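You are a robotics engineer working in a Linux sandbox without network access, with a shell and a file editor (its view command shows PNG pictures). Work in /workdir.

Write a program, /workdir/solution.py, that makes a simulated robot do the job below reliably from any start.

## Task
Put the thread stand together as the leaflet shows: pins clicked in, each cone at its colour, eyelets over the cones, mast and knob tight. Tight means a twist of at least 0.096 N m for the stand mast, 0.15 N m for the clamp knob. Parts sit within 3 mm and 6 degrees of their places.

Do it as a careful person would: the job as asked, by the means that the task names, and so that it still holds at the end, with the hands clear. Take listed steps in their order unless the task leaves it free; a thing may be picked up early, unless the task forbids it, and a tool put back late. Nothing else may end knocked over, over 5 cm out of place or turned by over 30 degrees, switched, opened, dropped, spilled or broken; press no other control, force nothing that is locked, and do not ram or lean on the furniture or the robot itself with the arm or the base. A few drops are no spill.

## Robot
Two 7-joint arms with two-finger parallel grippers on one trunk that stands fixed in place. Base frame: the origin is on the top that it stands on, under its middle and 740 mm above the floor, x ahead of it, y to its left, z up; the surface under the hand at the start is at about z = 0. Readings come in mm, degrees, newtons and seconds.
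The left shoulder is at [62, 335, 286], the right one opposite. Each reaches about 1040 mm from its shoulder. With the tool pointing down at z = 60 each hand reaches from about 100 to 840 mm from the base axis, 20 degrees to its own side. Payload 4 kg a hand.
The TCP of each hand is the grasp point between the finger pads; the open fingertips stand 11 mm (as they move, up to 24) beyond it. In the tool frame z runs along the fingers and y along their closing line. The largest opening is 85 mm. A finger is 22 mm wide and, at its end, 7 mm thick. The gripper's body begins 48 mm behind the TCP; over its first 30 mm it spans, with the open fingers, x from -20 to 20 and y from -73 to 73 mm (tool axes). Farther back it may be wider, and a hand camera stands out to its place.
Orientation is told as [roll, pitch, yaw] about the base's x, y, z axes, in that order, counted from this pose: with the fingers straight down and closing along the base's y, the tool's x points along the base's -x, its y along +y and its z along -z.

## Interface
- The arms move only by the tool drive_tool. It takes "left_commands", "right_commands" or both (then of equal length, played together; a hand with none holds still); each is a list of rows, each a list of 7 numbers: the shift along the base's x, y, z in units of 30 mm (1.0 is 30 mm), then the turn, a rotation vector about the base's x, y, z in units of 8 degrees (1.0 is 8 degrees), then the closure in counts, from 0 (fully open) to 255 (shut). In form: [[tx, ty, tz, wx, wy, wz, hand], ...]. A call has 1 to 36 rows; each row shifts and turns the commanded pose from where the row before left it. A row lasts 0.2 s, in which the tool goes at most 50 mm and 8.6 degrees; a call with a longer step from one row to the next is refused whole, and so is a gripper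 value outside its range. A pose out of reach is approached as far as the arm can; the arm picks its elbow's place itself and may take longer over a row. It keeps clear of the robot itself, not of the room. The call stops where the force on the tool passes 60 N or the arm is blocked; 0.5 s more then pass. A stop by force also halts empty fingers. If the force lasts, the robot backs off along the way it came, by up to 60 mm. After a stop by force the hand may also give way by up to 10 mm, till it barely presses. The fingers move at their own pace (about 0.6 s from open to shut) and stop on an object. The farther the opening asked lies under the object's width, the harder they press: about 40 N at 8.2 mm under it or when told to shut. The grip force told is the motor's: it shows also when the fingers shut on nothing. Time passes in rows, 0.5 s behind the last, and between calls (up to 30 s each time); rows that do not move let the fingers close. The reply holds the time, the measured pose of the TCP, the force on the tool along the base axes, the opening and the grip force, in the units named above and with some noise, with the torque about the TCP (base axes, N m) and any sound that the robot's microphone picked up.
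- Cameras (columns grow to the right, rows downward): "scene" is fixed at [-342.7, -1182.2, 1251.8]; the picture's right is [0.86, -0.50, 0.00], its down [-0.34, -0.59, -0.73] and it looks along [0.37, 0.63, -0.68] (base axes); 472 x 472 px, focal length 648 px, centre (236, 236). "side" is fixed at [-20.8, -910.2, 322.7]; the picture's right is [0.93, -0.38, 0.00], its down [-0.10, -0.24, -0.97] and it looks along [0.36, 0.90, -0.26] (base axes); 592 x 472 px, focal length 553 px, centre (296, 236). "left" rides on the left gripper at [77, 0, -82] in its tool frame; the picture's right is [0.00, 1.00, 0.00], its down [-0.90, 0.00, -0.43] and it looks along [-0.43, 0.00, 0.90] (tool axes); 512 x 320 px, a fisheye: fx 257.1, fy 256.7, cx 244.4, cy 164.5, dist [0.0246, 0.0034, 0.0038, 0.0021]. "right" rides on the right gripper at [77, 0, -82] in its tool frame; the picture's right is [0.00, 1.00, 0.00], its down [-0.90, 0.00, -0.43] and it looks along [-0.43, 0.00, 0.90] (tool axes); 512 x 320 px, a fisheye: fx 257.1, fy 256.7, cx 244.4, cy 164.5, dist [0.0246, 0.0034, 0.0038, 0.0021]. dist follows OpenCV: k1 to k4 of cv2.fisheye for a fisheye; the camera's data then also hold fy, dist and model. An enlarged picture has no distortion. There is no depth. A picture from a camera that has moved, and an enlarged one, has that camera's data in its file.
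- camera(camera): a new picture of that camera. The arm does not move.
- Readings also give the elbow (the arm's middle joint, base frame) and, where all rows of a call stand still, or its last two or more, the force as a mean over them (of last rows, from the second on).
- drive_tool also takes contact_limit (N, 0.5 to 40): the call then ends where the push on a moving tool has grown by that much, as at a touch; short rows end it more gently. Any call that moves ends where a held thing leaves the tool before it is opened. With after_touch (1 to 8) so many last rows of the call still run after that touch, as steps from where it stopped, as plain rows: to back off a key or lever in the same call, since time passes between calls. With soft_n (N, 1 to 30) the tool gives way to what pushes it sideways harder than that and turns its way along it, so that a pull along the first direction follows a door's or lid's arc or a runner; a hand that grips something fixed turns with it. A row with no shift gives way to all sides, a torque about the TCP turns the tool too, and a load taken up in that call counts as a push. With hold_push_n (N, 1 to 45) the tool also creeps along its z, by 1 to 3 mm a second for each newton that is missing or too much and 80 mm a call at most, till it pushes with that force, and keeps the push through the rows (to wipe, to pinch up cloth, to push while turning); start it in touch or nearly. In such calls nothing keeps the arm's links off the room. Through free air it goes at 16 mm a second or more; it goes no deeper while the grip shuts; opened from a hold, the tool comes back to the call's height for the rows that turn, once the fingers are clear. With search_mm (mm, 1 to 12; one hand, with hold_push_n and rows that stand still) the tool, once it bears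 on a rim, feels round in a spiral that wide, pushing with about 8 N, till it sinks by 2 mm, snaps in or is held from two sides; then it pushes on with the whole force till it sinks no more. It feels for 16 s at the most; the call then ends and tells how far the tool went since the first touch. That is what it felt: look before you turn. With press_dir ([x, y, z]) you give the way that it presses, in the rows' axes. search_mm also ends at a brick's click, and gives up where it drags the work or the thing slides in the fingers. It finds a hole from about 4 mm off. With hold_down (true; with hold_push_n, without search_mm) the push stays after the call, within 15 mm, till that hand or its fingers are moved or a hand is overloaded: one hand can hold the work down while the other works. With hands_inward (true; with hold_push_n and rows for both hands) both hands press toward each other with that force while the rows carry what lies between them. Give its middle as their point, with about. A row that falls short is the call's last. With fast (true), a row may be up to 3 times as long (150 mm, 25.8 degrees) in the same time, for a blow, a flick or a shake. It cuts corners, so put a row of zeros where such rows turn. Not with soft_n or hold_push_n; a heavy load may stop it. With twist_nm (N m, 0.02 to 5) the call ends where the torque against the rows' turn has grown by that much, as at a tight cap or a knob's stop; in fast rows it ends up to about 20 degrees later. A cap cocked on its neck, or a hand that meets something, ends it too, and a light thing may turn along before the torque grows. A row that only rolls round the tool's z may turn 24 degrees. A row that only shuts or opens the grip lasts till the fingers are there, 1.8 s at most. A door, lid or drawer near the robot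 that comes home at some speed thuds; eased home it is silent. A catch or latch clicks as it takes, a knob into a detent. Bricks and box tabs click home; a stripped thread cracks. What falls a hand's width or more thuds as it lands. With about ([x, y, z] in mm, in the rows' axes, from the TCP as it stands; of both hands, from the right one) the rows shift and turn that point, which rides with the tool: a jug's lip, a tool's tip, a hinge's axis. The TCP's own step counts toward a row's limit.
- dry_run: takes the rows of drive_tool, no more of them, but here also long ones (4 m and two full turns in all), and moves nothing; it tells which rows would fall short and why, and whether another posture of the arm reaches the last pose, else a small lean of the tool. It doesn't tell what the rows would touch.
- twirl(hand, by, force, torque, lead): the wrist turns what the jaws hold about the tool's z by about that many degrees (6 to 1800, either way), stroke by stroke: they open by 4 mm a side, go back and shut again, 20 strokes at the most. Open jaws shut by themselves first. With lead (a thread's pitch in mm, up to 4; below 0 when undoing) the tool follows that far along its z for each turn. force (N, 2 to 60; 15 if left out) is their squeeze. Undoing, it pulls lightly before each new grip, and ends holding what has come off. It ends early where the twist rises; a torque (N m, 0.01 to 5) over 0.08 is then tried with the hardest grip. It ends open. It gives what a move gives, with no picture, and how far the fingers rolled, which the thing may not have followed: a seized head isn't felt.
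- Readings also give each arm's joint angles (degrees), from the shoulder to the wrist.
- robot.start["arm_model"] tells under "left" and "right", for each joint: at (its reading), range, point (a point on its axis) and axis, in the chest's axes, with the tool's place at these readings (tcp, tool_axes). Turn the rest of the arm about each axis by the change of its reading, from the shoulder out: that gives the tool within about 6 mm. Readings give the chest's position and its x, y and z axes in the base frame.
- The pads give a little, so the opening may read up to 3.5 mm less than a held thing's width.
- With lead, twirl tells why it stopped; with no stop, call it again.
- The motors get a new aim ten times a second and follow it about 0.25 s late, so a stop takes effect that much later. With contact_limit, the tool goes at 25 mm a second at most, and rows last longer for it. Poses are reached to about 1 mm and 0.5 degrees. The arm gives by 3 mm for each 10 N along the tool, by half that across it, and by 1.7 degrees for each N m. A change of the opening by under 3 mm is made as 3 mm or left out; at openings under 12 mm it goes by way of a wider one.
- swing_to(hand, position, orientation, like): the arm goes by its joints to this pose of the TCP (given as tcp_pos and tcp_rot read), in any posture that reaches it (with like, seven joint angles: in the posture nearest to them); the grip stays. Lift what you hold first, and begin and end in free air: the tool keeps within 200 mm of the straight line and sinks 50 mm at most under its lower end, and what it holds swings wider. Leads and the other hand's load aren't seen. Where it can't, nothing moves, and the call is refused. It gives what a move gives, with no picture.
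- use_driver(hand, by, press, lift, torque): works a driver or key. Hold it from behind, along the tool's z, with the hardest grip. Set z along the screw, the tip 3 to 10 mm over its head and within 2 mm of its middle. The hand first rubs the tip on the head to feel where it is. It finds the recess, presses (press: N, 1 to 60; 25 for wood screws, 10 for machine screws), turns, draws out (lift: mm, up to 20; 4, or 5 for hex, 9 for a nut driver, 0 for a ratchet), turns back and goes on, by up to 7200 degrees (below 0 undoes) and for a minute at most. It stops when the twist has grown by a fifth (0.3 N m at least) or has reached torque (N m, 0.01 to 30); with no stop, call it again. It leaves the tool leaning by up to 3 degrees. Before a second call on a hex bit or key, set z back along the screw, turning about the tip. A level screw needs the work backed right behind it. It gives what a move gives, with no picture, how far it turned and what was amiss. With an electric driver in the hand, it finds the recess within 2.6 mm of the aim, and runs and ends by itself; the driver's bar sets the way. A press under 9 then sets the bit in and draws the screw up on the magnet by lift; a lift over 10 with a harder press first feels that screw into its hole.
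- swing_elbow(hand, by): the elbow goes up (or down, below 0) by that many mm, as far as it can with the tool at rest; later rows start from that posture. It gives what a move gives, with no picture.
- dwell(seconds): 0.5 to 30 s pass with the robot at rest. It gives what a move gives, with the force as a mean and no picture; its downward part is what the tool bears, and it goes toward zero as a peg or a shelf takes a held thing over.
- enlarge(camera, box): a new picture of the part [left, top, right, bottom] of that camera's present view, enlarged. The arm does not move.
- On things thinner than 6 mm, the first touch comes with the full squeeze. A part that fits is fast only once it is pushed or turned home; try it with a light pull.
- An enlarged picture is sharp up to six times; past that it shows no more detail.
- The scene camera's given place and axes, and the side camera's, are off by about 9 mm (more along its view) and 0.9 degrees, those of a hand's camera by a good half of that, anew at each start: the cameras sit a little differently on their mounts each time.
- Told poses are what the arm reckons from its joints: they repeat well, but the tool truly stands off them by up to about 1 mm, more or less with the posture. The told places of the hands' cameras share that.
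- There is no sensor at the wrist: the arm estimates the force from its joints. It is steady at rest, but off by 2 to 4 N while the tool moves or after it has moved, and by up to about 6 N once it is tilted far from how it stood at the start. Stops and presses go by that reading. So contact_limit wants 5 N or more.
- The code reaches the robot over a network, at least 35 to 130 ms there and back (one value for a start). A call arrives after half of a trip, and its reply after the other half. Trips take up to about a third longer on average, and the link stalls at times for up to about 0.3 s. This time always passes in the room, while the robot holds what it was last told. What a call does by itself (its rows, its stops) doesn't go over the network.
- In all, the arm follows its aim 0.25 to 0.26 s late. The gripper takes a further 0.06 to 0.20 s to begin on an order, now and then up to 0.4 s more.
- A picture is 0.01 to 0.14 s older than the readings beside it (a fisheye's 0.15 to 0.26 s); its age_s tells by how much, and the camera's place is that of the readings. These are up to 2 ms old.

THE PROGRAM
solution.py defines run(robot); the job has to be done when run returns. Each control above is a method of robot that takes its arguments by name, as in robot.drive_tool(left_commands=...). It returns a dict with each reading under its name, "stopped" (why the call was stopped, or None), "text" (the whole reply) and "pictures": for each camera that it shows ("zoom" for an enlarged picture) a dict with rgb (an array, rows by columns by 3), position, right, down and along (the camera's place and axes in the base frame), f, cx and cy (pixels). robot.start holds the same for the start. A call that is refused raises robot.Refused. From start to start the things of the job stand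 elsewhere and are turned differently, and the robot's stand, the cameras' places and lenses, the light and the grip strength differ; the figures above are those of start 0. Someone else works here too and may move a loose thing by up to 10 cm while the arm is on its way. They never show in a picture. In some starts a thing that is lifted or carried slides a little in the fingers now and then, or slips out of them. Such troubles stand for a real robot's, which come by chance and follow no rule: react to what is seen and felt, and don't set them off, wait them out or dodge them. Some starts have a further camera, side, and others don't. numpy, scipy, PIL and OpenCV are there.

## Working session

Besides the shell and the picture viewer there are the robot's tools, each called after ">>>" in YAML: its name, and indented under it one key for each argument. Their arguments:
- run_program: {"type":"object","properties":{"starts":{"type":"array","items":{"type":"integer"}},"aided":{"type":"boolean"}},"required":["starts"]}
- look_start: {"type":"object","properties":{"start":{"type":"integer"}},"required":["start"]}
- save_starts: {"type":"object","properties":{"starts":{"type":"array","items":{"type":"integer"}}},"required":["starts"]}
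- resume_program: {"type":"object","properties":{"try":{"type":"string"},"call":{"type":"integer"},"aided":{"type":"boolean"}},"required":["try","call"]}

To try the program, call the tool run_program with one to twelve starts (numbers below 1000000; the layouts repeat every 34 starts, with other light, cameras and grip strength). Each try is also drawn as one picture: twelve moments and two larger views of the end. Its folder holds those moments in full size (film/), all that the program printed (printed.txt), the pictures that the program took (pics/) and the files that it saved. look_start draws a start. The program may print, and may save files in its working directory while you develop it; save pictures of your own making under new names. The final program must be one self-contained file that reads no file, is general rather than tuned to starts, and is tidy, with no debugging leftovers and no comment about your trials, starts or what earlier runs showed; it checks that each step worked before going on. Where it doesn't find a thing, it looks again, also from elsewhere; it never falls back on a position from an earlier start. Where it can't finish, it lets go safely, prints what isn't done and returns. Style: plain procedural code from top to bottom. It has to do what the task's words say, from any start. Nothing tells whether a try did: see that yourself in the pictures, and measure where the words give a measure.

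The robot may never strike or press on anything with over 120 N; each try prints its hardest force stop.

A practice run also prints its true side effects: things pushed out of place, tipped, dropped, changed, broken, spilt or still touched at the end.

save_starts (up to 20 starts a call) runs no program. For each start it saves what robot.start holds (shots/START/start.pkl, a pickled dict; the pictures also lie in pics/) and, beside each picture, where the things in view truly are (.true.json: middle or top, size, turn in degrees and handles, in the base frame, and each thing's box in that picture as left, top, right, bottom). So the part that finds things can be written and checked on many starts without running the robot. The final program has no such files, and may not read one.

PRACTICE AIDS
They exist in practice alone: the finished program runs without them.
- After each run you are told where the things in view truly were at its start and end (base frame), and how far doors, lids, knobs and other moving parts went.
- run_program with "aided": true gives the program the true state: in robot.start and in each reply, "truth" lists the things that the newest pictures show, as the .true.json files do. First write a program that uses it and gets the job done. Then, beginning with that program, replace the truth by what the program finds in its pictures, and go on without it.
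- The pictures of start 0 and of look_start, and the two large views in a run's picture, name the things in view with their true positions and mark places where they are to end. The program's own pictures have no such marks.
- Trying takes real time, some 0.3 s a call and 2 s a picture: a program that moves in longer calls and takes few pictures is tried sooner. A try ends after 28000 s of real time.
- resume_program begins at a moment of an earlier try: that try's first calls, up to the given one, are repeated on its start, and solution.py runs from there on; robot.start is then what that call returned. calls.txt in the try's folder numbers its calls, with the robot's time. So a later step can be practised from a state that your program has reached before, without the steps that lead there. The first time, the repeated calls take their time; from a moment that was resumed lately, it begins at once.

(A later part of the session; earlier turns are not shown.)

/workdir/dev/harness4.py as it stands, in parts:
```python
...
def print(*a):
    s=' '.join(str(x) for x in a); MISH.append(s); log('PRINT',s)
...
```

```bash
cd /workdir && ls runs/045_start151 | grep -v -E '^(o[0-9]|view|held|job|free)' ; for s in 145 151; do echo "--- $s"; awk '/===== the knob/{p=1} p' runs/045_start$s/log.txt | cut -c1-250 | head -70; done
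```

```text
calls.txt
film
film.png
log.txt
pics
printed.txt
solution.py
--- 145
[618 1125] ===== the knob
[618 1125] plan knob seat 0.3 right cpu 0
[619 1125]    dry_r l [304.5 -24.4 301.5] [  0.1  -0.2 163. ] F[0.  0.  0.4] op 32.0/0.0 q[46, 18, -11, 86, 3, 76, -41] ['every row is in reach']
[620 1131] PICK knob right [ 518.3 -501.7    0. ] yaw,pitch [135.  -0.]
[621 1131]    dry_r r [ 296.8 -495.8  470. ] [ -0.2   0.  145.3] F[ 1.9 -1.2  0. ] op 31.7/0.0 q[-16, -2, 18, 79, 0, 103, 0] ['every row is in reach']
[623 1135] fit knob [ 518.4 -501.1    0. ] 0.0 d [0.1 0.6 0. ] share 0.69
[624 1140]    drive r [ 518.8 -501.9   39. ] [  0.1  -0.2 135.1] F[ 1.4 -0.6  1.1] op 47.5/0.1 q[-12, 43, 12, 97, -12, 40, -13] []
[630 1147] fit knob [ 518.3 -500.5    0. ] 0.0 d [-0.   0.6  0. ] share 0.72
[631 1149]    drive r [ 518.6 -501.    28. ] [  0.1  -0.1 135.1] F[2.  0.  1.2] op 47.5/0.0 q[-13, 44, 11, 97, -13, 39, -13] []
[641 1162] held knob [ 0.8 -0.2 26.7] d [ 0.8 -0.2 -0.6] tilt 0.1 share 0.96 
[641 1162]   picked r [ 518.  -500.4  122.9] [  0.1  -0.1 135. ] F[ 0.9 -0.9 -0.7] op 25.6/42.8 q[-11, 35, 14, 93, -10, 52, -15]
[642 1162]    dry_r r [ 518.  -500.4  122.9] [  0.1  -0.1 135. ] F[ 0.9 -0.9 -0.7] op 25.6/42.8 q[-11, 35, 14, 93, -10, 52, -15] ['every row is in reach']
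[644 1169] fit base [273.6 -15.9   0.2] -107.0 d [ 0.2 -0.3  0. ] share 1.00
[645 1169] held knob [ 0.9 -0.3 26.7] d [ 0.1 -0.  -0. ] tilt 0.1 share 1.00 
[647 1172] fit ring [327.3 -32.  242. ] 0.0 d [0.2 0.3 0. ] share 0.95
[648 1173]   over [327.3 -32.  242. ]
[650 1177]    drive r [326.9 -32.6 263.5] [  -0.1   -0.1 -137.1] F[ 1.8 -0.9  0.5] op 25.6/43.2 q[35, 16, -16, 96, 4, 68, -9] []
[651 1179]    drive r [326.9 -32.5 263.5] [  -0.2   -0.1 -137.1] F[ 1.8 -1.2  0.8] op 25.6/43.2 q[35, 16, -16, 96, 4, 68, -9] ["stopped in row 5 (right hand): the force on the tool changed by as much as was asked; the commanded pose now lies on the r
[652 1179]    dry_r l [345.7 380.2 469.9] [   0.    -0.2 -169.8] F[-0.8  0.6  0.9] op 32.0/0.0 q[5, -2, 14, 79, 0, 103, 0] ['every row is in reach']
[654 1183] fit base [273.4 -15.6  -0. ] -106.9 d [-0.2  0.3  0. ] share 0.84
[655 1187]    drive l [312.8  64.5 239.3] [  -0.2  -40.  -107.2] F[-1.7  0.4  1. ] op 36.7/0.0 q[14, 13, 1, 121, -48, 60, -55] []
[665 1200]    drive l [312.8  63.7 238.6] [  -0.1  -40.  -106.9] F[-2.3  0.6  0.2] op 13.1/1.1 q[14, 13, 1, 121, -48, 59, -55] []
[666 1263]    twirl r [327.4 -31.6 261.4] [ 0.   0.  62.9] F[-0.2 -0.7  0.4] op 38.3/0.1 q[54, 15, 7, 97, -2, 67, -162] ['fingers rolled: 880.0', 'strokes: 6']
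[667 1322]    twirl r [327.5 -32.3 259.8] [ 0.   0.  62.7] F[ 1.8 -1.1 -0.8] op 38.3/0.1 q[53, 15, 7, 97, -2, 67, -163] ['fingers rolled: 720.0', 'strokes: 5']
[668 1386]    twirl r [327.2 -32.2 258.7] [   0.    -0.1 -136.8] F[ 1.7 -0.4  0.1] op 38.3/0.1 q[32, 16, -20, 97, 6, 67, -11] ['fingers rolled: 544.0', 'strokes: 6', 'stopped: the twist at the wrist rose to the torque asked for']
[671 1390]    drive r [327.2 -32.1 258.7] [   0.    -0.1 -136.8] F[ 1.7 -0.6  0. ] op 38.3/0.1 q[32, 16, -20, 97, 6, 67, -11] []
[674 1394]    dry_r l [316.   76.3 298.5] [  -0.1  -40.  -106.8] F[-1.3 -0.6 -0.1] op 36.7/0.0 q[13, 7, 2, 114, -43, 69, -64] ['every row is in reach']
[676 1399] fit base [273.9 -16.2  -0.2] -107.1 d [ 0.6 -0.5  0. ] share 1.00
[677 1399] free bar [328.1 -32.5 220. ] -105.9 tilt 0.0 d [0.6 0.2 0. ] share 0.99
[677 1399] free bar [325.8 -33.5 217.5] -105.6 tilt 4.8 d [-1.6 -0.8 -3.6] share 0.48
[677 1399] BAR askew 1.24 []
[677 1399] PRINT the knob: the guide bar is 1.2 degrees askew
[678 1399]    dry_r r [326.8 -32.1 306.4] [   0.    -0.1 -136.8] F[ 0.8 -1.3 -0.6] op 43.6/0.1 q[31, 14, -20, 90, 5, 75, -10] ['every row is in reach']
[680 1405]    dry_r l [345.2 380.5 471.2] [   0.    -0.2 -169.9] F[-0.8 -0.9  1.2] op 36.7/0.0 q[3, -2, 12, 78, 0, 103, 0] ['every row is in reach']
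[682 1410] fit base [274.  -15.7  -0. ] -106.8 d [0.1 0.5 0. ] share 0.99
[683 1416]    drive l [328.2 -32.1 257.2] [ -0.3   0.3 120.4] F[-0.4 -1.5  1.8] op 48.1/0.0 q[42, 22, -15, 88, 6, 69, 0] []
[685 1419] PRINT the knob: no hand gets to its place at the base
[687 1420]    dry_r l [327.6 -32.1 257.6] [  0.   -0.1 120.4] F[-1.3 -1.5  0.4] op 45.5/0.0 q[42, 22, -15, 88, 6, 70, 0] ['every row is in reach']
[689 1422]    dry_r l [327.3 -32.2 277.8] [  0.   -0.1 120.4] F[-1.1 -0.4 -0.1] op 45.5/0.1 q[42, 21, -15, 85, 6, 73, 0] ['every row is in reach']
[691 1427]    dry_r r [ 297.8 -496.3  470.6] [ -0.1  -0.3 145.1] F[ 2.   0.4 -0.2] op 43.6/0.1 q[-15, -2, 18, 78, 0, 103, 0] ['every row is in reach']
[693 1432] fit base [274.2 -15.5   0.3] -107.0 d [0.2 0.2 0. ] share 0.97
[694 1438]    drive r [327.5 -32.4 257.2] [  0.    0.3 -90. ] F[ 1.3 -0.5  1.5] op 47.5/0.0 q[29, 17, -23, 97, 7, 66, 34] []
[696 1439]    dry_r l [345.3 380.  469.9] [  -0.1   -0.1 -170.2] F[-1.1 -1.6  0.9] op 45.5/0.1 q[3, -2, 12, 79, 0, 103, 0] ['every row is in reach']
[698 1444] fit base [273.8 -16.1  -0.1] -106.9 d [-0.3 -0.5  0. ] share 0.90
[699 1448]    drive l [311.6  65.6 239.2] [  -0.1  -44.7 -105.7] F[-1.2  0.   0.6] op 36.4/0.2 q[10, 14, 0, 123, -53, 61, -49] []
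[703 1460]    twirl r [327.4 -32.3 257.6] [0.1 0.  0.1] F[ 2.  -0.6 -0.5] op 38.3/0.1 q[14, 21, -45, 96, 16, 68, 116] ['fingers rolled: -90.0', 'strokes: 2']
[704 1462]    drive l [314.9  66.4 238.3] [  -0.1  -44.8 -107.9] F[-2.8  0.3 -0.6] op 13.7/0.0 q[10, 16, 0, 121, -51, 63, -48] []
[705 1476]    twirl r [327.4 -31.6 257.6] [ -0.1   0.2 -87.4] F[ 0.6 -0.4 -0.2] op 38.3/0.1 q[27, 17, -26, 97, 8, 67, 36] ['fingers rolled: 73.0', 'strokes: 3', 'stopped: the twist at the wrist rose to the torque asked for']
[708 1480]    drive r [327.4 -31.6 257.6] [ -0.1   0.2 -87.4] F[ 0.6 -0.4 -0.1] op 38.3/0.0 q[27, 17, -26, 97, 8, 67, 36] []
[711 1484]    dry_r l [319.4  80.1 297.3] [  -0.2  -44.9 -107.9] F[-1.8 -1.3  0.7] op 36.7/0.2 q[8, 10, 2, 115, -46, 72, -56] ['every row is in reach']
[713 1489] fit base [273.7 -15.6   0.1] -107.0 d [-0.2  0.4  0. ] share 0.96
[714 1489] free bar [327.7 -32.4 220. ] -106.7 tilt 0.0 d [ 0.5 -0.4  0. ] share 0.92
[714 1489] free bar [327.8 -32.2 220.3] -106.7 tilt 0.3 d [ 0.6 -0.3 -0.9] share 0.79
[714 1489] BAR askew 0.31 []
[714 1489] ===== clearing the hands
[715 1489]    dry_r r [326.8 -32.  305.9] [ -0.1   0.2 -87.4] F[ 0.8 -0.9 -0.9] op 43.6/0.0 q[27, 15, -27, 90, 6, 75, 37] ['every row is in reach']
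[717 1494]    dry_r l [345.5 379.9 470.9] [  -0.1    0.1 -170.1] F[-0.3 -1.  -0.3] op 36.7/0.0 q[0, -2, 10, 78, 0, 103, 0] ['every row is in reach']
[718 1496] ===== clearing the hands
[719 1496]    dry_r r [ 345.8 -380.2  471.4] [ -0.1   0.2 170. ] F[ 0.2  1.  -0.7] op 43.6/0.0 q[-6, -2, 4, 78, 0, 103, 0] ['every row is in reach']
--- 151
[772 1420] ===== the knob
[772 1420] plan knob seat 39.5 right cpu 1
[773 1420]    dry_r l [306.9 131.5 301.8] [  -0.3   -0.5 -179.6] F[ 2.3 -2.7 -2.4] op 32.0/0.1 q[32, 2, -6, 104, 0, 73, -39] ['every row is in reach']
[774 1427] PICK knob right [ 409.9 -301.9    0. ] yaw,pitch [-165.   -0.]
[775 1427]    dry_r r [ 346.  -379.8  471.5] [ -0.3   0.1 170.2] F[2.  0.7 0.5] op 32.0/0.1 q[-3, -2, 6, 78, 0, 103, 0] ['every row is in reach']
[777 1431] fit knob [ 409.7 -301.9    0. ] 0.0 d [-0.1 -0.   0. ] share 0.64
[778 1436]    drive r [ 409.7 -302.    39. ] [   0.    -0.2 -165.1] F[0.8 0.6 1.1] op 48.0/0.1 q[3, 33, 0, 124, 0, 23, 9] []
[779 1436] fit knob [ 409.5 -301.5    0. ] 0.0 d [-0.2  0.3  0. ] share 0.72
[780 1438]    drive r [ 409.7 -301.2   27.5] [   0.    -0.2 -165.1] F[ 1.1 -0.7  1.5] op 48.0/0.2 q[4, 34, 0, 124, 0, 20, 9] []
[784 1444] held knob [ 0.4 -0.4 26.7] d [ 0.6 -0.4 -0.8] tilt 0.0 share 0.94 
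[784 1444]   picked r [ 409.4 -301.5  122.3] [   0.    -0.2 -165. ] F[1.5 0.5 0.5] op 26.0/24.5 q[3, 21, -1, 119, 0, 38, 9]
[785 1444]    dry_r r [ 409.4 -301.5  122.3] [   0.    -0.2 -165. ] F[1.5 0.5 0.5] op 26.0/24.5 q[3, 21, -1, 119, 0, 38, 9] ['every row is in reach']
[787 1451] fit base [275.7 130.8  -0.2] -89.6 d [ 1.1 -0.5  0. ] share 1.00
[788 1451] held knob [ 0.7 -0.4 26.4] d [ 0.3  0.1 -0.4] tilt 0.4 share 0.98 
[790 1454] fit ring [331.1 131.6 241.9] 0.0 d [-0.6  0.4  0. ] share 1.00
[791 1455]   over [331.1 131.6 241.9]
[794 1460]    drive r [331.  131.  263.8] [  -0.2    0.5 -119.5] F[ 2.3  1.4 -0.4] op 26.0/25.4 q[48, 34, -20, 69, 11, 77, -7] []
[795 1462]    drive r [331.1 131.1 263.8] [  -0.1    0.5 -119.5] F[ 1.5 -0.3  0.9] op 26.0/24.5 q[48, 34, -20, 69, 11, 77, -7] ["stopped in row 5 (right hand): the force on the tool changed by as much as was asked; the commanded pose now lies on the 
[796 1462]    dry_r l [204.5 580.6 469.9] [  -0.2    0.3 -120.2] F[ 2.7 -1.1  1.4] op 32.0/0.1 q[-14, -4, 40, 80, 3, 103, -3] ['every row is in reach']
[798 1466] fit base [275.6 130.5  -0.1] -89.6 d [-0.1 -0.3  0. ] share 0.78
[799 1470]    drive l [288.3 220.5 238.9] [  0.1 -45.  -89.3] F[ 1.6 -1.5  1.7] op 37.2/0.1 q[-6, 7, 21, 134, -44, 71, -34] []
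[801 1473]    drive l [288.3 220.5 238.9] [  0.2 -45.1 -89.8] F[ 0.6 -1.1  0.8] op 13.2/0.2 q[-6, 7, 21, 134, -44, 71, -34] []
[802 1534]    twirl r [331.8 131.2 262. ] [-0.2 -0.7 17.8] F[1.3 0.7 0. ] op 39.6/0.2 q[93, 66, 108, 71, -71, 112, -176] ['fingers rolled: 737.0', 'strokes: 6']
[803 1556]    twirl r [317.  136.3 257.2] [  0.4  -0.9 163.6] F[1.4 1.3 0.5] op 38.8/0.0 q[96, 54, 87, 71, -55, 99, -38] ['fingers rolled: 0.0', 'strokes: 2', 'stopped: the grip shut on nothing']
[803 1556] PRINT the knob: the knob does not get tight
[805 1557]    dry_r r [317.  136.3 257.2] [  0.4  -0.9 163.5] F[1.4 1.3 0.5] op 38.8/0.0 q[96, 54, 87, 71, -55, 99, -38] ['every row is in reach']
[807 1559]    dry_r r [317.1 136.1 297.7] [  0.4  -0.9 163.5] F[ 0.5  1.3 -0.1] op 38.8/0.0 q[94, 51, 87, 66, -53, 103, -41] ['every row is in reach']
[809 1565]    dry_r l [291.  219.1 239.1] [  0.1 -45.3 -89.3] F[ 0.3 -0.5 -1.5] op 33.6/0.0 q[-6, 7, 21, 134, -44, 71, -34] ['every row is in reach']
[811 1566]    dry_r l [290.7 219.1 279.1] [  0.1 -45.2 -89.3] F[ 2.  -1.8 -3.3] op 47.6/0.0 q[-5, 2, 20, 129, -41, 76, -43] ['every row is in reach']
[813 1574] fit base [275.6 131.    0.4] -89.8 d [-0.   0.1  0. ] share 1.00
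[814 1579]    drive l [331.5 131.  262.5] [  0.    0.  149.9] F[ 2.1 -1.3  1. ] op 47.6/0.0 q[25, 7, -11, 107, 1, 65, -7] []
[816 1581]    dry_r r [ 345.2 -379.7  469.6] [  0.   -0.3 170. ] F[ 1.5 -0.6 -0.3] op 38.8/0.0 q[85, 13, 118, 80, -11, 106, 20] ['every row is in reach']
[818 1588] fit base [276.4 131.3  -0.3] -89.8 d [1.  0.3 0. ] share 0.86
[819 1592]    drive r [291.5  43.6 239.2] [  0.1 -39.7  90. ] F[0.5 0.4 0.1] op 36.0/0.1 q[100, 25, 84, 127, -76, 65, -63] []
[827 1602]    drive r [291.1  44.  238.7] [  0.1 -39.8  90. ] F[0.9 1.2 0.7] op 13.6/0.6 q[99, 25, 84, 127, -76, 65, -63] []
[828 1664]    twirl l [331.9 131.3 259.1] [ -0.8   0.  -20.5] F[ 0.5 -2.2 -0.2] op 39.2/0.0 q[5, 9, -34, 107, 5, 64, 159] ['fingers rolled: 890.0', 'strokes: 6']
[829 1736]    twirl l [331.7 131.4 256.8] [  0.4   0.6 137.8] F[ 0.9 -0.5 -0.5] op 40.0/0.1 q[19, 7, -17, 108, 2, 63, 3] ['fingers rolled: 540.0', 'strokes: 7', 'stopped: the twist at the wrist rose to the torque asked for']
[832 1740]    drive l [331.7 131.4 256.8] [  0.4   0.6 137.8] F[ 1.  -0.6 -0.7] op 40.0/0.0 q[19, 7, -17, 108, 2, 63, 3] []
[835 1744]    dry_r r [290.8  30.9 298.9] [  0.1 -39.8  90. ] F[ 0.4  0.8 -0.5] op 36.8/0.0 q[114, 17, 98, 121, -64, 65, -75] ['every row is in reach']
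[837 1751] fit base [275.4 130.5  -0.1] -89.8 d [-1.1 -0.7  0. ] share 0.99
[838 1751] free bar [332.  130.7 219.8] -90.3 tilt 0.0 d [0.7 0.1 0. ] share 0.97
[838 1751] free bar [330.5 130.1 216.2] -91.5 tilt 3.0 d [-0.9 -0.6 -4.9] share 0.64
[838 1751] BAR askew -0.48 []
[838 1751] ===== clearing the hands
[839 1751]    dry_r l [331.6 131.4 306.8] [  0.4   0.6 137.8] F[ 2.  -3.7 -0.8] op 44.0/0.1 q[19, 5, -17, 101, 1, 73, 4] ['every row is in reach']
[840 1756] ===== clearing the hands
[841 1756]    dry_r r [ 345.6 -379.8  470.4] [  0.   -0.2 170.1] F[0.7 1.1 0.7] op 36.8/0.1 q[65, -9, 63, 80, 8, 104, -10] ['every row is in reach']
```

```bash
cd /workdir && cat src/50_space.py src/68_plan.py
```

```text
# Room for the arms

def pose_of(job, thing):
    """A thing's pose in the base frame. It is kept relative to what bears it: the table, the stand or a hand."""
    if thing["on"] in HANDS:
        return joined(tool_pose(job, thing["on"]), thing["pose"])
    if thing["on"] == "stand":
        return joined(job["base"]["pose"], thing["pose"])
    return thing["pose"]


def solid_of(job, thing):
    return out_of(pose_of(job, thing), SHAPES[thing["kind"]]["solid"])


def on_base(job, thing):
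    """Whether a loose thing rests on the base, wholly or in part."""
    solid = solid_of(job, thing)
    return bool(floor_under(job, solid[solid[:, 2] < BASE_TOP + 12.0]).any())


def seated(job, seat=None):
    """What is on the stand, or at one of its seats."""
    return [thing for thing in job["things"] if thing["on"] == "stand"
            and (seat is None or np.linalg.norm(thing["pose"][0][:2] - seat[:2]) < 10.0)]


def part_at(job, kind, seat):
    return next((thing for thing in seated(job, seat) if thing["kind"] == kind), None)


def held_by(job, hand):
    return next((thing for thing in job["things"] if thing["on"] == hand), None)


def other(hand):
    return HANDS[hand == "left"]


def screens_for(job, thing):
    """What may hide some of a thing: the turned parts near it, the base, and the wood round its foot in the rack."""
    place = pose_of(job, thing)[0]
    screens = [(SHAPES[near["kind"]], pose_of(job, near)) for near in job["things"]
               if near is not thing and near["on"] and "round" in SHAPES[near["kind"]]
               and np.linalg.norm((pose_of(job, near)[0] - place)[:2]) < 250.0]
    if thing["on"] == "rack":
        return screens + [(RACK_WOOD, upright(*place[:2]))]
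    return screens + [(BASE_BLOCK, job["base"]["pose"])] * (thing is not job["base"] and job["base"]["on"] is not None)


def tube(start, end, radius):
    """Points on the skin of a rod."""
    axis = line(start, end, 20.0)
    across = np.linalg.svd(axis[:1, 3:])[2][1:]
    return (axis[:, None, :3] + ring(radius, 0, 4 + int(radius / 4))[:, :2] @ across).reshape(-1, 3)


def trunk_parts(job):
    """Points of the robot's own post and of the columns of its arms."""
    post = [tube([0, 0, 0], [0, 0, 75], 52), box_points([-105, -35, 75], [85, 35, 110], 12),
            tube([15, 0, 110], [-215, 0, 900], 26)]
    return post + [tube(shoulder * [1, 1, 0], shoulder + 50 * UP, 48) for shoulder in job["shoulder"].values()]


def arm_points(job, hand, pose, elbow):
    wrist = pose[0] - WRIST * pose[1][:, 2]
    corners = np.vstack([box_points(block[:3], block[3:6], 25) for block in hand_blocks(85.0)])
    return np.vstack([out_of(pose, corners), tube(pose[0] - 75 * pose[1][:, 2], wrist, 44),
                      tube(wrist, elbow, 46), tube(elbow, job["shoulder"][hand], 48)])


def obstacles(job, without=(), arm=None):
    """Points of all that stands about, but for some things, and with an arm where it is now."""
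    parts = [solid_of(job, thing) for thing in job["things"]
             if thing["on"] in ("table", "rack", "stand") and not any(thing is left_out for left_out in without)]
    if arm:
        parts.append(arm_points(job, arm, tool_pose(job, arm), np.array(job["now"][arm + "_elbow"])))
    return np.vstack(parts + trunk_parts(job))


def hand_blocks(opening):
    """The hand in the tool's frame, one block a row: low corner, high corner and a radius added round the z axis."""
    behind = [[-54, -16, -118, -30, 16, -82, 0], [0, 0, -140, 0, 0, -75, 38], [40, -14, -116, 101, 14, -80, 0],
              [0, -46, -163, 81, 46, -139, 0], [0, 0, -260, 0, 0, -139, 45], [0, 0, -370, 0, 0, -260, 65]]
    return np.vstack([np.pad(gripper_boxes(opening).reshape(-1, 6), [(0, 0), (0, 1)]), behind])


def gap_to_blocks(blocks, points):
    """The least distance from the points to the blocks, up to 60 mm."""
    low, high = (blocks[:, :3] - blocks[:, 6:]).min(axis=0), (blocks[:, 3:6] + blocks[:, 6:]).max(axis=0)
    points = points[((points > low - 60.0) & (points < high + 60.0)).all(axis=1)][:, None]
    beyond = np.maximum(np.maximum(blocks[:, :3] - points, points - blocks[:, 3:6]), 0.0)
    aside = np.maximum(np.hypot(beyond[..., 0], beyond[..., 1]) - blocks[:, 6], 0.0)
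    return float(np.hypot(aside, beyond[..., 2]).min(initial=60.0))


def clearance(job, pose, opening, points, load=None, floor=0.0):
    """How far the hand and its load keep from the points, the walls and (but for the fingertips) the floor under them."""
    blocks = hand_blocks(opening)
    gap = gap_to_blocks(blocks, into(pose, points))
    if load:
        gap = min(gap, gap_to_blocks(SHAPES[load["kind"]]["blocks"], into(joined(pose, load["pose"]), points)))
    for normal, level in [(-UP, -floor), *job["walls"]]:
        way = normal @ pose[1]
        far = np.maximum(blocks[2:, :3] * way, blocks[2:, 3:6] * way).sum(axis=1) + blocks[2:, 6] * math.hypot(*way[:2])
        gap = min(gap, level - normal @ pose[0] - far.max())
    return gap


def posture(job, hand, pose):
    """The arm with its elbow on top: its joint angles, the elbow's place, and the slack (mm) to the limits of its reach.

    With the wrist straight, or the tool leaning sideways, the elbow may swing round: it must clear the walls there too."""
    shoulder = job["shoulder"][hand]
    span = pose[0] - WRIST * pose[1][:, 2] - shoulder
    reach, radius, bearing = np.linalg.norm(span), math.hypot(*span[:2]), heading(span)
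    cosines = [(UPPER_ARM ** 2 + reach ** 2 - FOREARM ** 2) / (2 * UPPER_ARM * reach),
               (reach ** 2 - UPPER_ARM ** 2 - FOREARM ** 2) / (2 * UPPER_ARM * FOREARM)]
    lift, fold = np.degrees(np.arccos(np.clip(cosines, -1, 1)))
    lean = heading([span[2], radius]) - lift
    hand_axes = (turn([0, 0, bearing]) @ turn([0, lean + fold, 0])).T @ pose[1]
    swivel = heading(hand_axes[:, 2])
    hand_axes = turn([0, 0, -swivel]) @ hand_axes
    bend = heading(hand_axes[[2, 0], 2])
    roll = wrap(heading((turn([0, -bend, 0]) @ hand_axes)[:, 0]) + 180.0)
    elbow = shoulder + UPPER_ARM * (turn([0, 0, bearing]) @ turn([0, lean, 0]))[:, 2]
    aside = unit(span * (span @ pose[1][:, 2]) / reach ** 2 - pose[1][:, 2])
    swung = shoulder + UPPER_ARM * (math.cos(math.radians(lift)) * span / reach + math.sin(math.radians(lift)) * aside)
    angles = min(110.0 - bend, bend - 12.0, 110.0 - abs(swivel), 145.0 - abs(roll), 150.0 - abs(bearing))
    walls = [level - normal @ swung - 70.0 for normal, level in job["walls"]]
    slack = min(reach - 252.0, 715.0 - reach, radius - 150.0, 3.0 * angles, *walls)
    return np.array([-bearing, lean, 0.0, fold, swivel, bend, roll]), elbow, slack


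def polar(job, hand, pose):
    """A tool pose as the arm's column sees it: the wrist's bearing, radius and height, then twist, pitch and roll."""
    wrist = pose[0] - WRIST * pose[1][:, 2]
    away = wrist - job["shoulder"][hand]
    yaw, pitch, roll = tool_angles(pose[1])
    return np.array([heading(away), math.hypot(*away[:2]), wrist[2], wrap(yaw - heading(away) - 180.0), pitch, roll])


def from_polar(job, hand, bearing, radius, height, twist=0.0, pitch=0.0, roll=0.0):
    axes = tool_axes(bearing + 180.0 + twist, pitch, roll)
    x, y = job["shoulder"][hand][:2] + radius * turn([0, 0, bearing])[:2, 0]
    return np.array([x, y, height]) + WRIST * axes[:, 2], axes


def arcs(job, hand, stops):
    """Poses a row apart through some polar stops: round the arm's column and never through the wrist's end stop."""
    poses = []
    for a, b in zip(stops, stops[1:]):
        span = np.abs(b - a)
        shift = np.linalg.norm([span[0] * (max(a[1], b[1]) + 100.0) / 57.3, span[1], span[2]]) + 2.0 * span[4]
        count = math.ceil(max(shift / 38.0, (abs(b[0] + b[3] - a[0] - a[3]) + span[4] + span[5]) / 7.8) - 1e-3)
        poses += [from_polar(job, hand, *(a + (b - a) * k / count)) for k in range(1, count + 1)]
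    return poses


def routes(job, hand, goal):
    """Ways to the goal: first the lowest that keep well clear of everything, then those that barely do."""
    start, load = aimed_pose(job, hand), held_by(job, hand)
    points, opening = obstacles(job, arm=other(hand)), job["now"][hand + "_opening"]
    a, b = polar(job, hand, start), polar(job, hand, goal)
    wanted = min(32.0, *(clearance(job, pose, opening, points, load) for pose in (start, goal))) - 2.0
    tightest = min(0.0, posture(job, hand, start)[2], posture(job, hand, goal)[2]) - 4.0
    narrow = []
    for height in [None, *np.arange(min(a[2], b[2]), 900.0, 35.0)]:
        for radius in [None] if height is None else [None, 330.0, 470.0]:
            stops = [a, b]
            if height is not None:
                widest = np.interp(height, [300, 500, 600, 700, 800, 900], [710, 660, 570, 470, 340, 160])
                tops = [np.r_[stop[0], min(stop[1], widest), height, stop[3:]] for stop in (a, b)]
                middles = [np.r_[top[0], min(radius, widest), top[2:]] for top in tops] if radius else []
                stops = [a, tops[0], *middles, tops[1], b]
            poses, gap = arcs(job, hand, stops) or [goal], 60.0
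            for pose in poses:
                gap = min(gap, clearance(job, pose, opening, points, load) if posture(job, hand, pose)[2] > tightest else -99.0)
                if gap < min(wanted, 6.0):
                    break
            if gap >= wanted:
                yield poses
            elif gap >= min(wanted, 6.0):
                narrow.append((gap, poses))
    yield from (poses for _, poses in sorted(narrow, key=lambda entry: -entry[0]))


def strain(job, hand, poses, opening, points, floor=0.0, limit=np.inf):
    """A cost for working at these poses: low where the arm is at ease and the hand has room, endless where it cannot."""
    postures = [posture(job, hand, pose) for pose in poses]
    if min(slack for _, _, slack in postures) < 0.0:
        return np.inf
    across = np.sign(job["shoulder"][hand][1])
    cost = max((joints[6] / 45.0) ** 2 + (joints[4] / 20.0) ** 2 + ((joints[3] - 95.0) / 30.0) ** 4
               + (max(28.0 - joints[5], 0.0) / 5.0) ** 2 + (max(across * joints[0] - 55.0, 0.0) / 5.0) ** 2
               for joints, _, _ in postures)
    for place, axes in job["shunned"][hand]:
        cost += max((np.linalg.norm(pose[0] - place) < 80.0) * (12.0 + 25.0 * (np.sum(pose[1] * axes) > 2.6)) for pose in poses)
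    for place, axes in job["blocked"]:
        cost += 150.0 * math.exp(-(math.dist(poses[0][0], place) / 20.0) ** 2) * (poses[0][1][:, 1] @ axes[:, 1]) ** 8
    gap = 25.0
    for pose in poses:
        if cost + (25.0 - gap) ** 2 / 6.0 >= limit or gap < 2.0:
            break
        gap = min(gap, clearance(job, pose, opening, points, floor=floor))
    return cost + (25.0 - gap) ** 2 / 6.0 if gap >= 2.0 else np.inf


def easiest(job, hand, options, opening, points, floor=0.0, limit=np.inf):
    """Of some lists of poses, the one with the least strain (None if none stays under the limit), and that strain."""
    best = (None, limit)
    for poses in sorted(options, key=lambda poses: abs(polar(job, hand, poses[0])[3])):
        cost = strain(job, hand, poses, opening, points, floor, best[1])
        best = (poses, cost) if cost < best[1] else best
    return best


# Planning how to take and place things

def grip_of(thing):
    return dict(zip(GRIP_FIELDS, GRIPS[thing["kind"].split()[-1]]))


def height_of(thing):
    return SHAPES[thing["kind"]]["blocks"][:, 5].max()


def held_as(thing, tool):
    """A resting thing's pose in the tool's frame. A pin's ends are alike: the one nearer the hand counts as its top."""
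    grip = relative(tool, thing["pose"])
    return joined(grip, (100.0 * UP, turn([180, 0, 0]))) if thing["kind"] == "pin" and grip[1][2, 2] > 0.0 else grip


def level_pitch(grip):
    """The pitch of the tool at which what it holds stands upright."""
    return heading([-grip[1][2, 2], grip[1][0, 2]])


def holding_pose(target, grip):
    """The tool's pose that brings a thing, held at the grip's pose in the tool's frame, to the target."""
    axes = target[1] @ grip[1].T
    return target[0] - axes @ grip[0], axes


def grasp_pose(point, depth, width, yaw, pitch):
    """The tool's pose that pinches a point with the fingertips some depth under it. Leaning, it uses their low corner."""
    axes, lean = tool_axes(yaw, pitch), math.radians(abs(pitch))
    inward = min(11.0, depth / max(2.0 * math.sin(lean), 1e-6))
    contact = [-np.sign(pitch) * (11.0 - inward), 0.0, fingertip(width) - (depth - inward * math.sin(lean)) / math.cos(lean)]
    return point - axes @ contact, axes


def pick_options(job, thing, pitch):
    """Ways to take a thing, in groups that hold it alike, each with the floor under the fingers.

    A way is the tool's pose in the grip, lifted, and on the approach."""
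    grip, shape, pose = grip_of(thing), SHAPES[thing["kind"]], pose_of(job, thing)
    standing, bearing = pose[1][2, 2] > 0.8, heading(pose[1][:, 2 if "round" in shape else 1])
    all_round = "round" in shape and abs(pose[1][2, 2]) > 0.99
    yaw_groups = [np.arange(0.0, 360.0, 15.0)] if all_round else [[bearing], [bearing + 180.0]]
    groups = []
    for contact, yaws in itertools.product([grip["contact"]] if standing else grip["lying"], yaw_groups):
        point = out_of(pose, np.array([0.0, grip["aside"], contact]))
        floor = floor_under(job, point)
        if standing:
            depth = min(grip["depth"], point[2] - floor - 1.5)
        else:
            depth = min(22.0, point[2] - floor - 0.5 - 1.5 * (grip["width"] > 40.0))
        grasps = [grasp_pose(point, depth, grip["width"], yaw, pitch) for yaw in yaws]
        if depth > 2.0 and gap_to_blocks(hand_blocks(grip["open"]), into(grasps[0], out_of(pose, shape["solid"]))) > 2.0:
            ways = [[grasp, shifted(grasp, LIFT * UP)] + [shifted(grasp, 32 * UP - back * grasp[1][:, 2]) for back in (0, 35, 70)]
                    for grasp in grasps]
            groups.append((floor, ways))
    return groups


def shortfall(thing, grip, seat):
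    """How far above its seat a thing must be let go, so that the pin through it does not meet the hand."""
    pin = SHAPES["pin"]["solid"] + [0, 0, 5.0 - seat[2]] if grip_of(thing)["entry"] == PIN_TOP else np.zeros((0, 3))
    return next(short for short in range(200) if gap_to_blocks(hand_blocks(85.0), out_of(grip, pin - short * UP)) > 3.0)


def seat_options(job, thing, grip, seat):
    """Ways to seat a held thing: for each the tool's pose as it lets go, as the thing enters, and above the whole stand."""
    target, entry = joined(job["base"]["pose"], upright(*seat)), grip_of(thing)["entry"]
    above = max(entry, *(part["pose"][0][2] + height_of(part) for part in seated(job) + [job["base"]]))
    rises = (shortfall(thing, grip, seat), entry - seat[2] + HOVER, above - seat[2] + 35.0)
    yaws = np.arange(0.0, 360.0, 15.0) if "round" in SHAPES[thing["kind"]] else [0.0]
    poses = [holding_pose((target[0], turn([0, 0, yaw]) @ target[1]), grip) for yaw in yaws]
    return [[shifted(pose, rise * UP) for rise in rises] for pose in poses]


def can_erect(job, hand, thing, points):
    """Whether the hand gets to a lying thing while it leans toward the thing's top, so that it can turn it upright."""
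    ways = [way for pitch in (-42.0, 42.0) for _, group in pick_options(job, thing, pitch) for way in group]
    opening = grip_of(thing)["open"] + 4.0
    return any(abs(level_pitch(held_as(thing, way[0]))) < 62.0 and min(posture(job, hand, pose)[2] for pose in way) > 25.0
               and clearance(job, way[-1], opening, points) > 15.0 and clearance(job, way[0], opening, points) > 8.0
               for way in ways)


def table_options(job, hand, thing, grip, pitch):
    """Ways to put a held thing down on a free spot, not one of its last: for each the tool's pose there and above."""
    points, options = obstacles(job, [thing]), []
    taken = cKDTree(np.vstack([points, *thing.get("spots", [])[-3:]])[:, :2])
    for radius in (340.0, 420.0, 500.0, 580.0, 660.0):
        spots = np.array([from_polar(job, hand, bearing, radius, WRIST)[0] for bearing in range(-64, 65, 4)])
        margins = [level - spots @ normal - 40.0 for normal, level in job["edges"]]
        room = np.min([taken.query(spots[:, :2])[0], *margins], axis=0)
        for yaw in np.arange(0.0, 360.0, 30.0) if room.max() > 55.0 else ():
            axes = tool_axes(yaw, pitch)
            solid = out_of(grip, SHAPES[thing["kind"]]["solid"]) @ axes.T
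            place = spots[room.argmax()] - np.r_[solid[:, :2].mean(axis=0), solid[:, 2].min()]
            there = dict(thing, on="table", pose=joined((place, axes), grip))
            if taken.query((solid + place)[::3, :2])[0].min() > 25.0 and (
                    there["pose"][1][2, 2] > 0.85 or can_erect(job, hand, there, points)):
                options.append([(place, axes), (place + LIFT * UP, axes)])
    return options


def shove_options(thing, way, length):
    """Ways to push a thing along with the shut fingers: for each the tool's poses from the end back to above the start."""
    solid, options = out_of(thing["pose"], SHAPES[thing["kind"]]["solid"]), []
    low, high = solid.min(axis=0), solid.max(axis=0)
    point = np.r_[(low + high)[:2] / 2.0, max(low[2] + 1.0, (low + high)[2] / 2.0 - 10.0)]
    for yaw, aside, pitch in itertools.product((0, 90, 180, 270), (0, 6, -6, 11.5, -11.5), (0, 12, -12, 28, -28)):
        axes = tool_axes(heading(way) + yaw, pitch)
        place = point + aside * np.cross(UP, way) + 11.0 * abs(axes[2, 0]) * UP - fingertip(0.0) * axes[:, 2]
        starts = ((place - back * way, axes) for back in itertools.count(np.ptp(solid @ way) / 2.0 + 14.0, 4.0))
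        start = next(pose for pose in starts if gap_to_blocks(hand_blocks(0.0), into(pose, solid)) > 5.0)
        options.append([shifted(start, shift) for shift in (*np.linspace(length * way, 0.0, 6), 40.0 * UP, 110.0 * UP)])
    return options


def shoves(job, thing, points):
    """Directions and lengths of pushes that give a thing more room among the points, best first. It should not roll."""
    solid, taken, pushes = solid_of(job, thing), cKDTree(points), []
    axis = thing["pose"][1][:, 2]
    for way in (turn([0, 0, heading(axis) + bearing])[:, 0] for bearing in range(0, 360, 30)):
        crowding = []
        for length in np.arange(0.0, 271.0, 30.0):
            moved = solid + length * way
            gaps = np.min([taken.query(moved)[0], *(level - moved @ normal - 30.0 for normal, level in job["edges"])], axis=0)
            crowding.append(np.exp(-gaps / 25.0).mean())
            if crowding[-1] > 1.15 * crowding[0] + 0.03:
                break
            if length > 30.0 and crowding[-1] < 0.9 * crowding[0]:
                pushes.append((crowding[-1] + length / 1500.0 + 0.2 * abs(np.cross(axis, way)[2]), way, length))
    return [push[1:] for push in sorted(pushes, key=lambda push: push[0])]


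def lean_cost(pitch):
    return 5.0 * (abs(pitch) > 3.0) + 0.4 * abs(pitch) + (pitch / 12.0) ** 2 + 0.15 * max(0.0, -pitch)


def plan_place(job, hand, thing, grip, seat, limit=np.inf):
    """The best way (or None) to bring a held thing to its seat or, with no seat, to the table, and the strain of that.

    On the table it is to stand upright. A rod that was lying, or what the hand cannot turn so far, is laid down instead."""
    level, rod, opening = level_pitch(grip), thing["kind"] in RODS, grip_of(thing)["open"] - 4.0
    if seat is not None:
        cost = lean_cost(level)
        if abs(level) >= grip_of(thing)["lean"] + 4.0:
            cost += 60.0 if rod and abs(level) < 72.0 else np.inf
        points = obstacles(job, [thing, job["base"]] + seated(job, seat))
        if cost >= limit:
            return None, np.inf
        poses, more = easiest(job, hand, seat_options(job, thing, grip, seat), opening, points, BASE_TOP, limit - cost)
        return poses, cost + more if poses else np.inf
    best = (None, limit)
    for lying in (True,) if rod and abs(level) > 20.0 else (False, True):
        wanted = level - math.copysign(92.0, level) * lying
        for pitch in np.unique(np.clip(wanted * np.linspace(0.0, 1.0, 7), -45.0, 55.0))[::-1 if wanted > 0 else 1]:
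            cost = lean_cost(pitch) + 3.0 * abs(wanted - pitch) + 200.0 * (lying and not rod)
            if cost < best[1] and abs(wanted - pitch) < 25.0:
                options = table_options(job, hand, thing, grip, pitch)
                poses, more = easiest(job, hand, options, opening, obstacles(job, [thing]), 0.0, best[1] - cost)
                best = (poses, cost + more) if poses else best
    return best


def plan(job, thing, seat, limit=np.inf):
    """The least strain under the limit with which a thing is taken and placed, and the hand and the two ways for that."""
    best = (limit, None, None, None)
    if seat is not None and thing["kind"] not in RODS and thing["pose"][1][2, 2] < 0.97:
        return best
    points = {0.0: obstacles(job, [thing]), BASE_TOP: obstacles(job, [thing, job["base"]])}
    for pitch in sorted(np.arange(-70.0, 71.0, 5.0), key=lean_cost):
        cost = lean_cost(pitch)
        for (floor, group), hand in itertools.product(pick_options(job, thing, pitch) if cost < best[0] else [], HANDS):
            picking, more = easiest(job, hand, group, grip_of(thing)["open"], points[floor], floor, best[0] - cost)
            if not picking:
                continue
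            placing, last = plan_place(job, hand, thing, held_as(thing, picking[0]), seat, best[0] - cost - more)
            if placing:
                best = (cost + more + last, hand, picking, placing)
    return best
```

```bash
cd /workdir && for s in 142 143 144 145 146 147 148 149 150 151; do echo "--- $s"; grep -B1 twirl runs/045_start$s/log.txt | grep -v '^--' | python3 -c "
import sys,re
L=sys.stdin.read().split('\n')
for l in L:
    m=re.search(r'(twirl|drive) (.) (\[.*?\]).*q(\[.*?\])(.*)',l)
    if m: print(m[1][:2],m[2],m[3],m[4],re.sub(r'[^0-9 ]','',m[5][:45]).split(),'T' if 'torque' in m[5] else '')
" | awk '{printf "%s\n",$0}' | grep -E '^tw' | cut -c1-100; grep BAR runs/045_start$s/log.txt | tail -1; done
```

```text
--- 142
tw r [327.1  30.1 203.4] [81, 27, 42, 96, -20, 62, -152] ['9000', '6'] 
tw r [327.1  29.6 201.8] [76, 26, 35, 96, -17, 61, -93] ['5160', '5'] T
tw r [327.4  29.9 262. ] [82, 24, 44, 89, -18, 73, -155] ['9000', '6'] 
tw r [327.   30.  260.4] [99, 38, 81, 91, -38, 82, -175] ['7600', '5'] 
tw r [327.   30.1 260.1] [84, 24, 44, 90, -17, 71, -110] ['4870', '6'] T
[768 1602] BAR askew -0.36 []
--- 143
tw r [369.6 101.9 204.3] [73, 37, 33, 77, -20, 71, -162] ['9000', '6'] 
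tw r [369.4 101.2 203.1] [66, 35, 20, 77, -12, 69, -103] ['5220', '5'] T
tw l [368.2 101.1 261.3] [-14, 32, -78, 99, 32, 75, 142] ['9000', '6'] 
tw l [368.6 101.2 259.2] [-14, 50, -98, 99, 48, 89, 175] ['7700', '5'] 
tw l [368.3 101.5 257.9] [-9, 26, -64, 98, 23, 71, 91] ['4760', '5'] T
[698 1428] BAR askew 0.95 []
--- 144
tw r [377.7 -20.2 204. ] [78, 29, 52, 97, -26, 64, -154] ['9000', '6'] 
tw r [377.5 -20.8 201.7] [73, 27, 44, 97, -22, 62, -91] ['5160', '5'] T
tw r [377.6 -20.3 261.1] [53, 21, 12, 89, -4, 70, -154] ['8800', '6'] 
tw r [377.5 -20.7 259.3] [88, 34, 73, 91, -34, 79, -175] ['7700', '5'] 
tw r [377.4 -20.9 258.1] [70, 22, 38, 92, -15, 70, -101] ['5020', '5'] T
[916 1912] BAR askew 1.1 []
--- 145
tw r [327.6 -31.7 204.3] [58, 18, 13, 104, -5, 57, -159] ['8800', '6'] 
tw r [327.1 -32.3 202.6] [32, 20, -20, 103, 8, 57, -7] ['5410', '6'] T
tw r [327.4 -31.6 261.4] [54, 15, 7, 97, -2, 67, -162] ['8800', '6'] 
tw r [327.5 -32.3 259.8] [53, 15, 7, 97, -2, 67, -163] ['7200', '5'] 
tw r [327.2 -32.2 258.7] [32, 16, -20, 97, 6, 67, -11] ['5440', '6'] T
tw r [327.4 -32.3 257.6] [14, 21, -45, 96, 16, 68, 116] ['900', '2'] 
tw r [327.4 -31.6 257.6] [27, 17, -26, 97, 8, 67, 36] ['730', '3'] T
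[714 1489] BAR askew 0.31 []
--- 146
tw r [ 373.1 -143.4  204.5] [43, 14, 15, 111, -4, 54, -159] ['8900', '6'] 
tw r [ 373.9 -143.2  203.4] [17, 14, -16, 111, 4, 53, 6] ['5410', '6'] T
tw l [ 373.2 -144.4  259.5] [35, 46, -50, 59, 33, 87, 162] ['9000', '6'] 
tw l [ 372.7 -143.8  256.6] [35, 45, -50, 60, 33, 86, 162] ['9000', '6'] 
tw l [ 373.4 -144.4  256.6] [39, 43, -37, 60, 24, 84, 112] ['3330', '5'] T
[736 1510] BAR askew -0.94 []
--- 147
tw r [189.7  88.1 204.7] [86, 23, 20, 98, -9, 59, -162] ['9000', '6'] 
tw r [189.2  88.9 204.6] [83, 22, 15, 98, -7, 59, -125] ['5350', '6'] T
tw l [189.7  87.9 261.2] [30, 0, -30, 116, 0, 64, 148] ['8600', '6'] 
tw l [189.8  88.6 258.6] [32, 0, -28, 116, -1, 63, 150] ['9000', '6'] 
tw l [189.   89.1 257. ] [29, -1, -31, 117, -1, 62, 4] ['3730', '5'] T
[723 1488] BAR askew 1.06 []
--- 148
tw r [380.3 -27.9 204.2] [78, 29, 52, 98, -26, 64, -154] ['9000', '6'] 
tw r [379.8 -28.7 202.2] [73, 27, 45, 98, -22, 62, -92] ['5160', '5'] T
tw r [378.4 -28.2 261.6] [73, 22, 43, 92, -16, 71, -163] ['9000', '6'] 
tw r [379.9 -27.5 260.5] [89, 35, 76, 91, -34, 80, -175] ['7500', '5'] 
tw r [379.9 -28.4 259.3] [72, 23, 42, 90, -15, 72, -113] ['5130', '6'] T
[798 1669] BAR askew 0.14 []
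--- 149
tw r [377.7  29.8 204.7] [73, 31, 38, 90, -20, 65, -165] ['9000', '6'] 
tw r [377.4  29.1 203.6] [66, 29, 28, 89, -15, 64, -106] ['5220', '5'] T
tw r [377.2  29.7 261.7] [59, 25, 17, 83, -7, 72, -156] ['8800', '6'] 
tw r [377.   29.3 259. ] [60, 25, 18, 82, -8, 72, -155] ['9000', '6'] 
tw r [377.2  30.  258.1] [68, 27, 32, 82, -15, 74, -108] ['3620', '4'] T
[707 1396] BAR askew 0.03 []
--- 150
tw r [206.8  13.6 203.9] [70, 15, 5, 109, -2, 55, -163] ['8900', '6'] 
tw r [206.1  14.2 202.2] [63, 15, -3, 109, 0, 54, -123] ['5160', '5'] T
tw r [206.8  13.2 260.9] [61, 12, -6, 101, 1, 66, -159] ['8700', '6'] 
tw r [206.9  13.2 258.9] [61, 12, -5, 101, 0, 66, -157] ['9000', '6'] 
tw r [207.3  13.4 258.1] [44, 14, -27, 100, 6, 67, -22] ['3730', '5'] T
[765 1586] BAR askew 0.32 []
--- 151
tw l [330.8 131.5 203.2] [-18, 31, -78, 113, 35, 64, 134] ['9000', '6'] 
tw l [330.3 131.2 201.1] [-11, 22, -63, 114, 25, 57, 86] ['5110', '5'] T
tw r [331.8 131.2 262. ] [93, 66, 108, 71, -71, 112, -176] ['7370', '6'] 
tw r [317.  136.3 257.2] [96, 54, 87, 71, -55, 99, -38] ['00', '2'] 
tw l [331.9 131.3 259.1] [5, 9, -34, 107, 5, 64, 159] ['8900', '6'] 
tw l [331.7 131.4 256.8] [19, 7, -17, 108, 2, 63, 3] ['5400', '7'] T
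[838 1751] BAR askew -0.48 []
```

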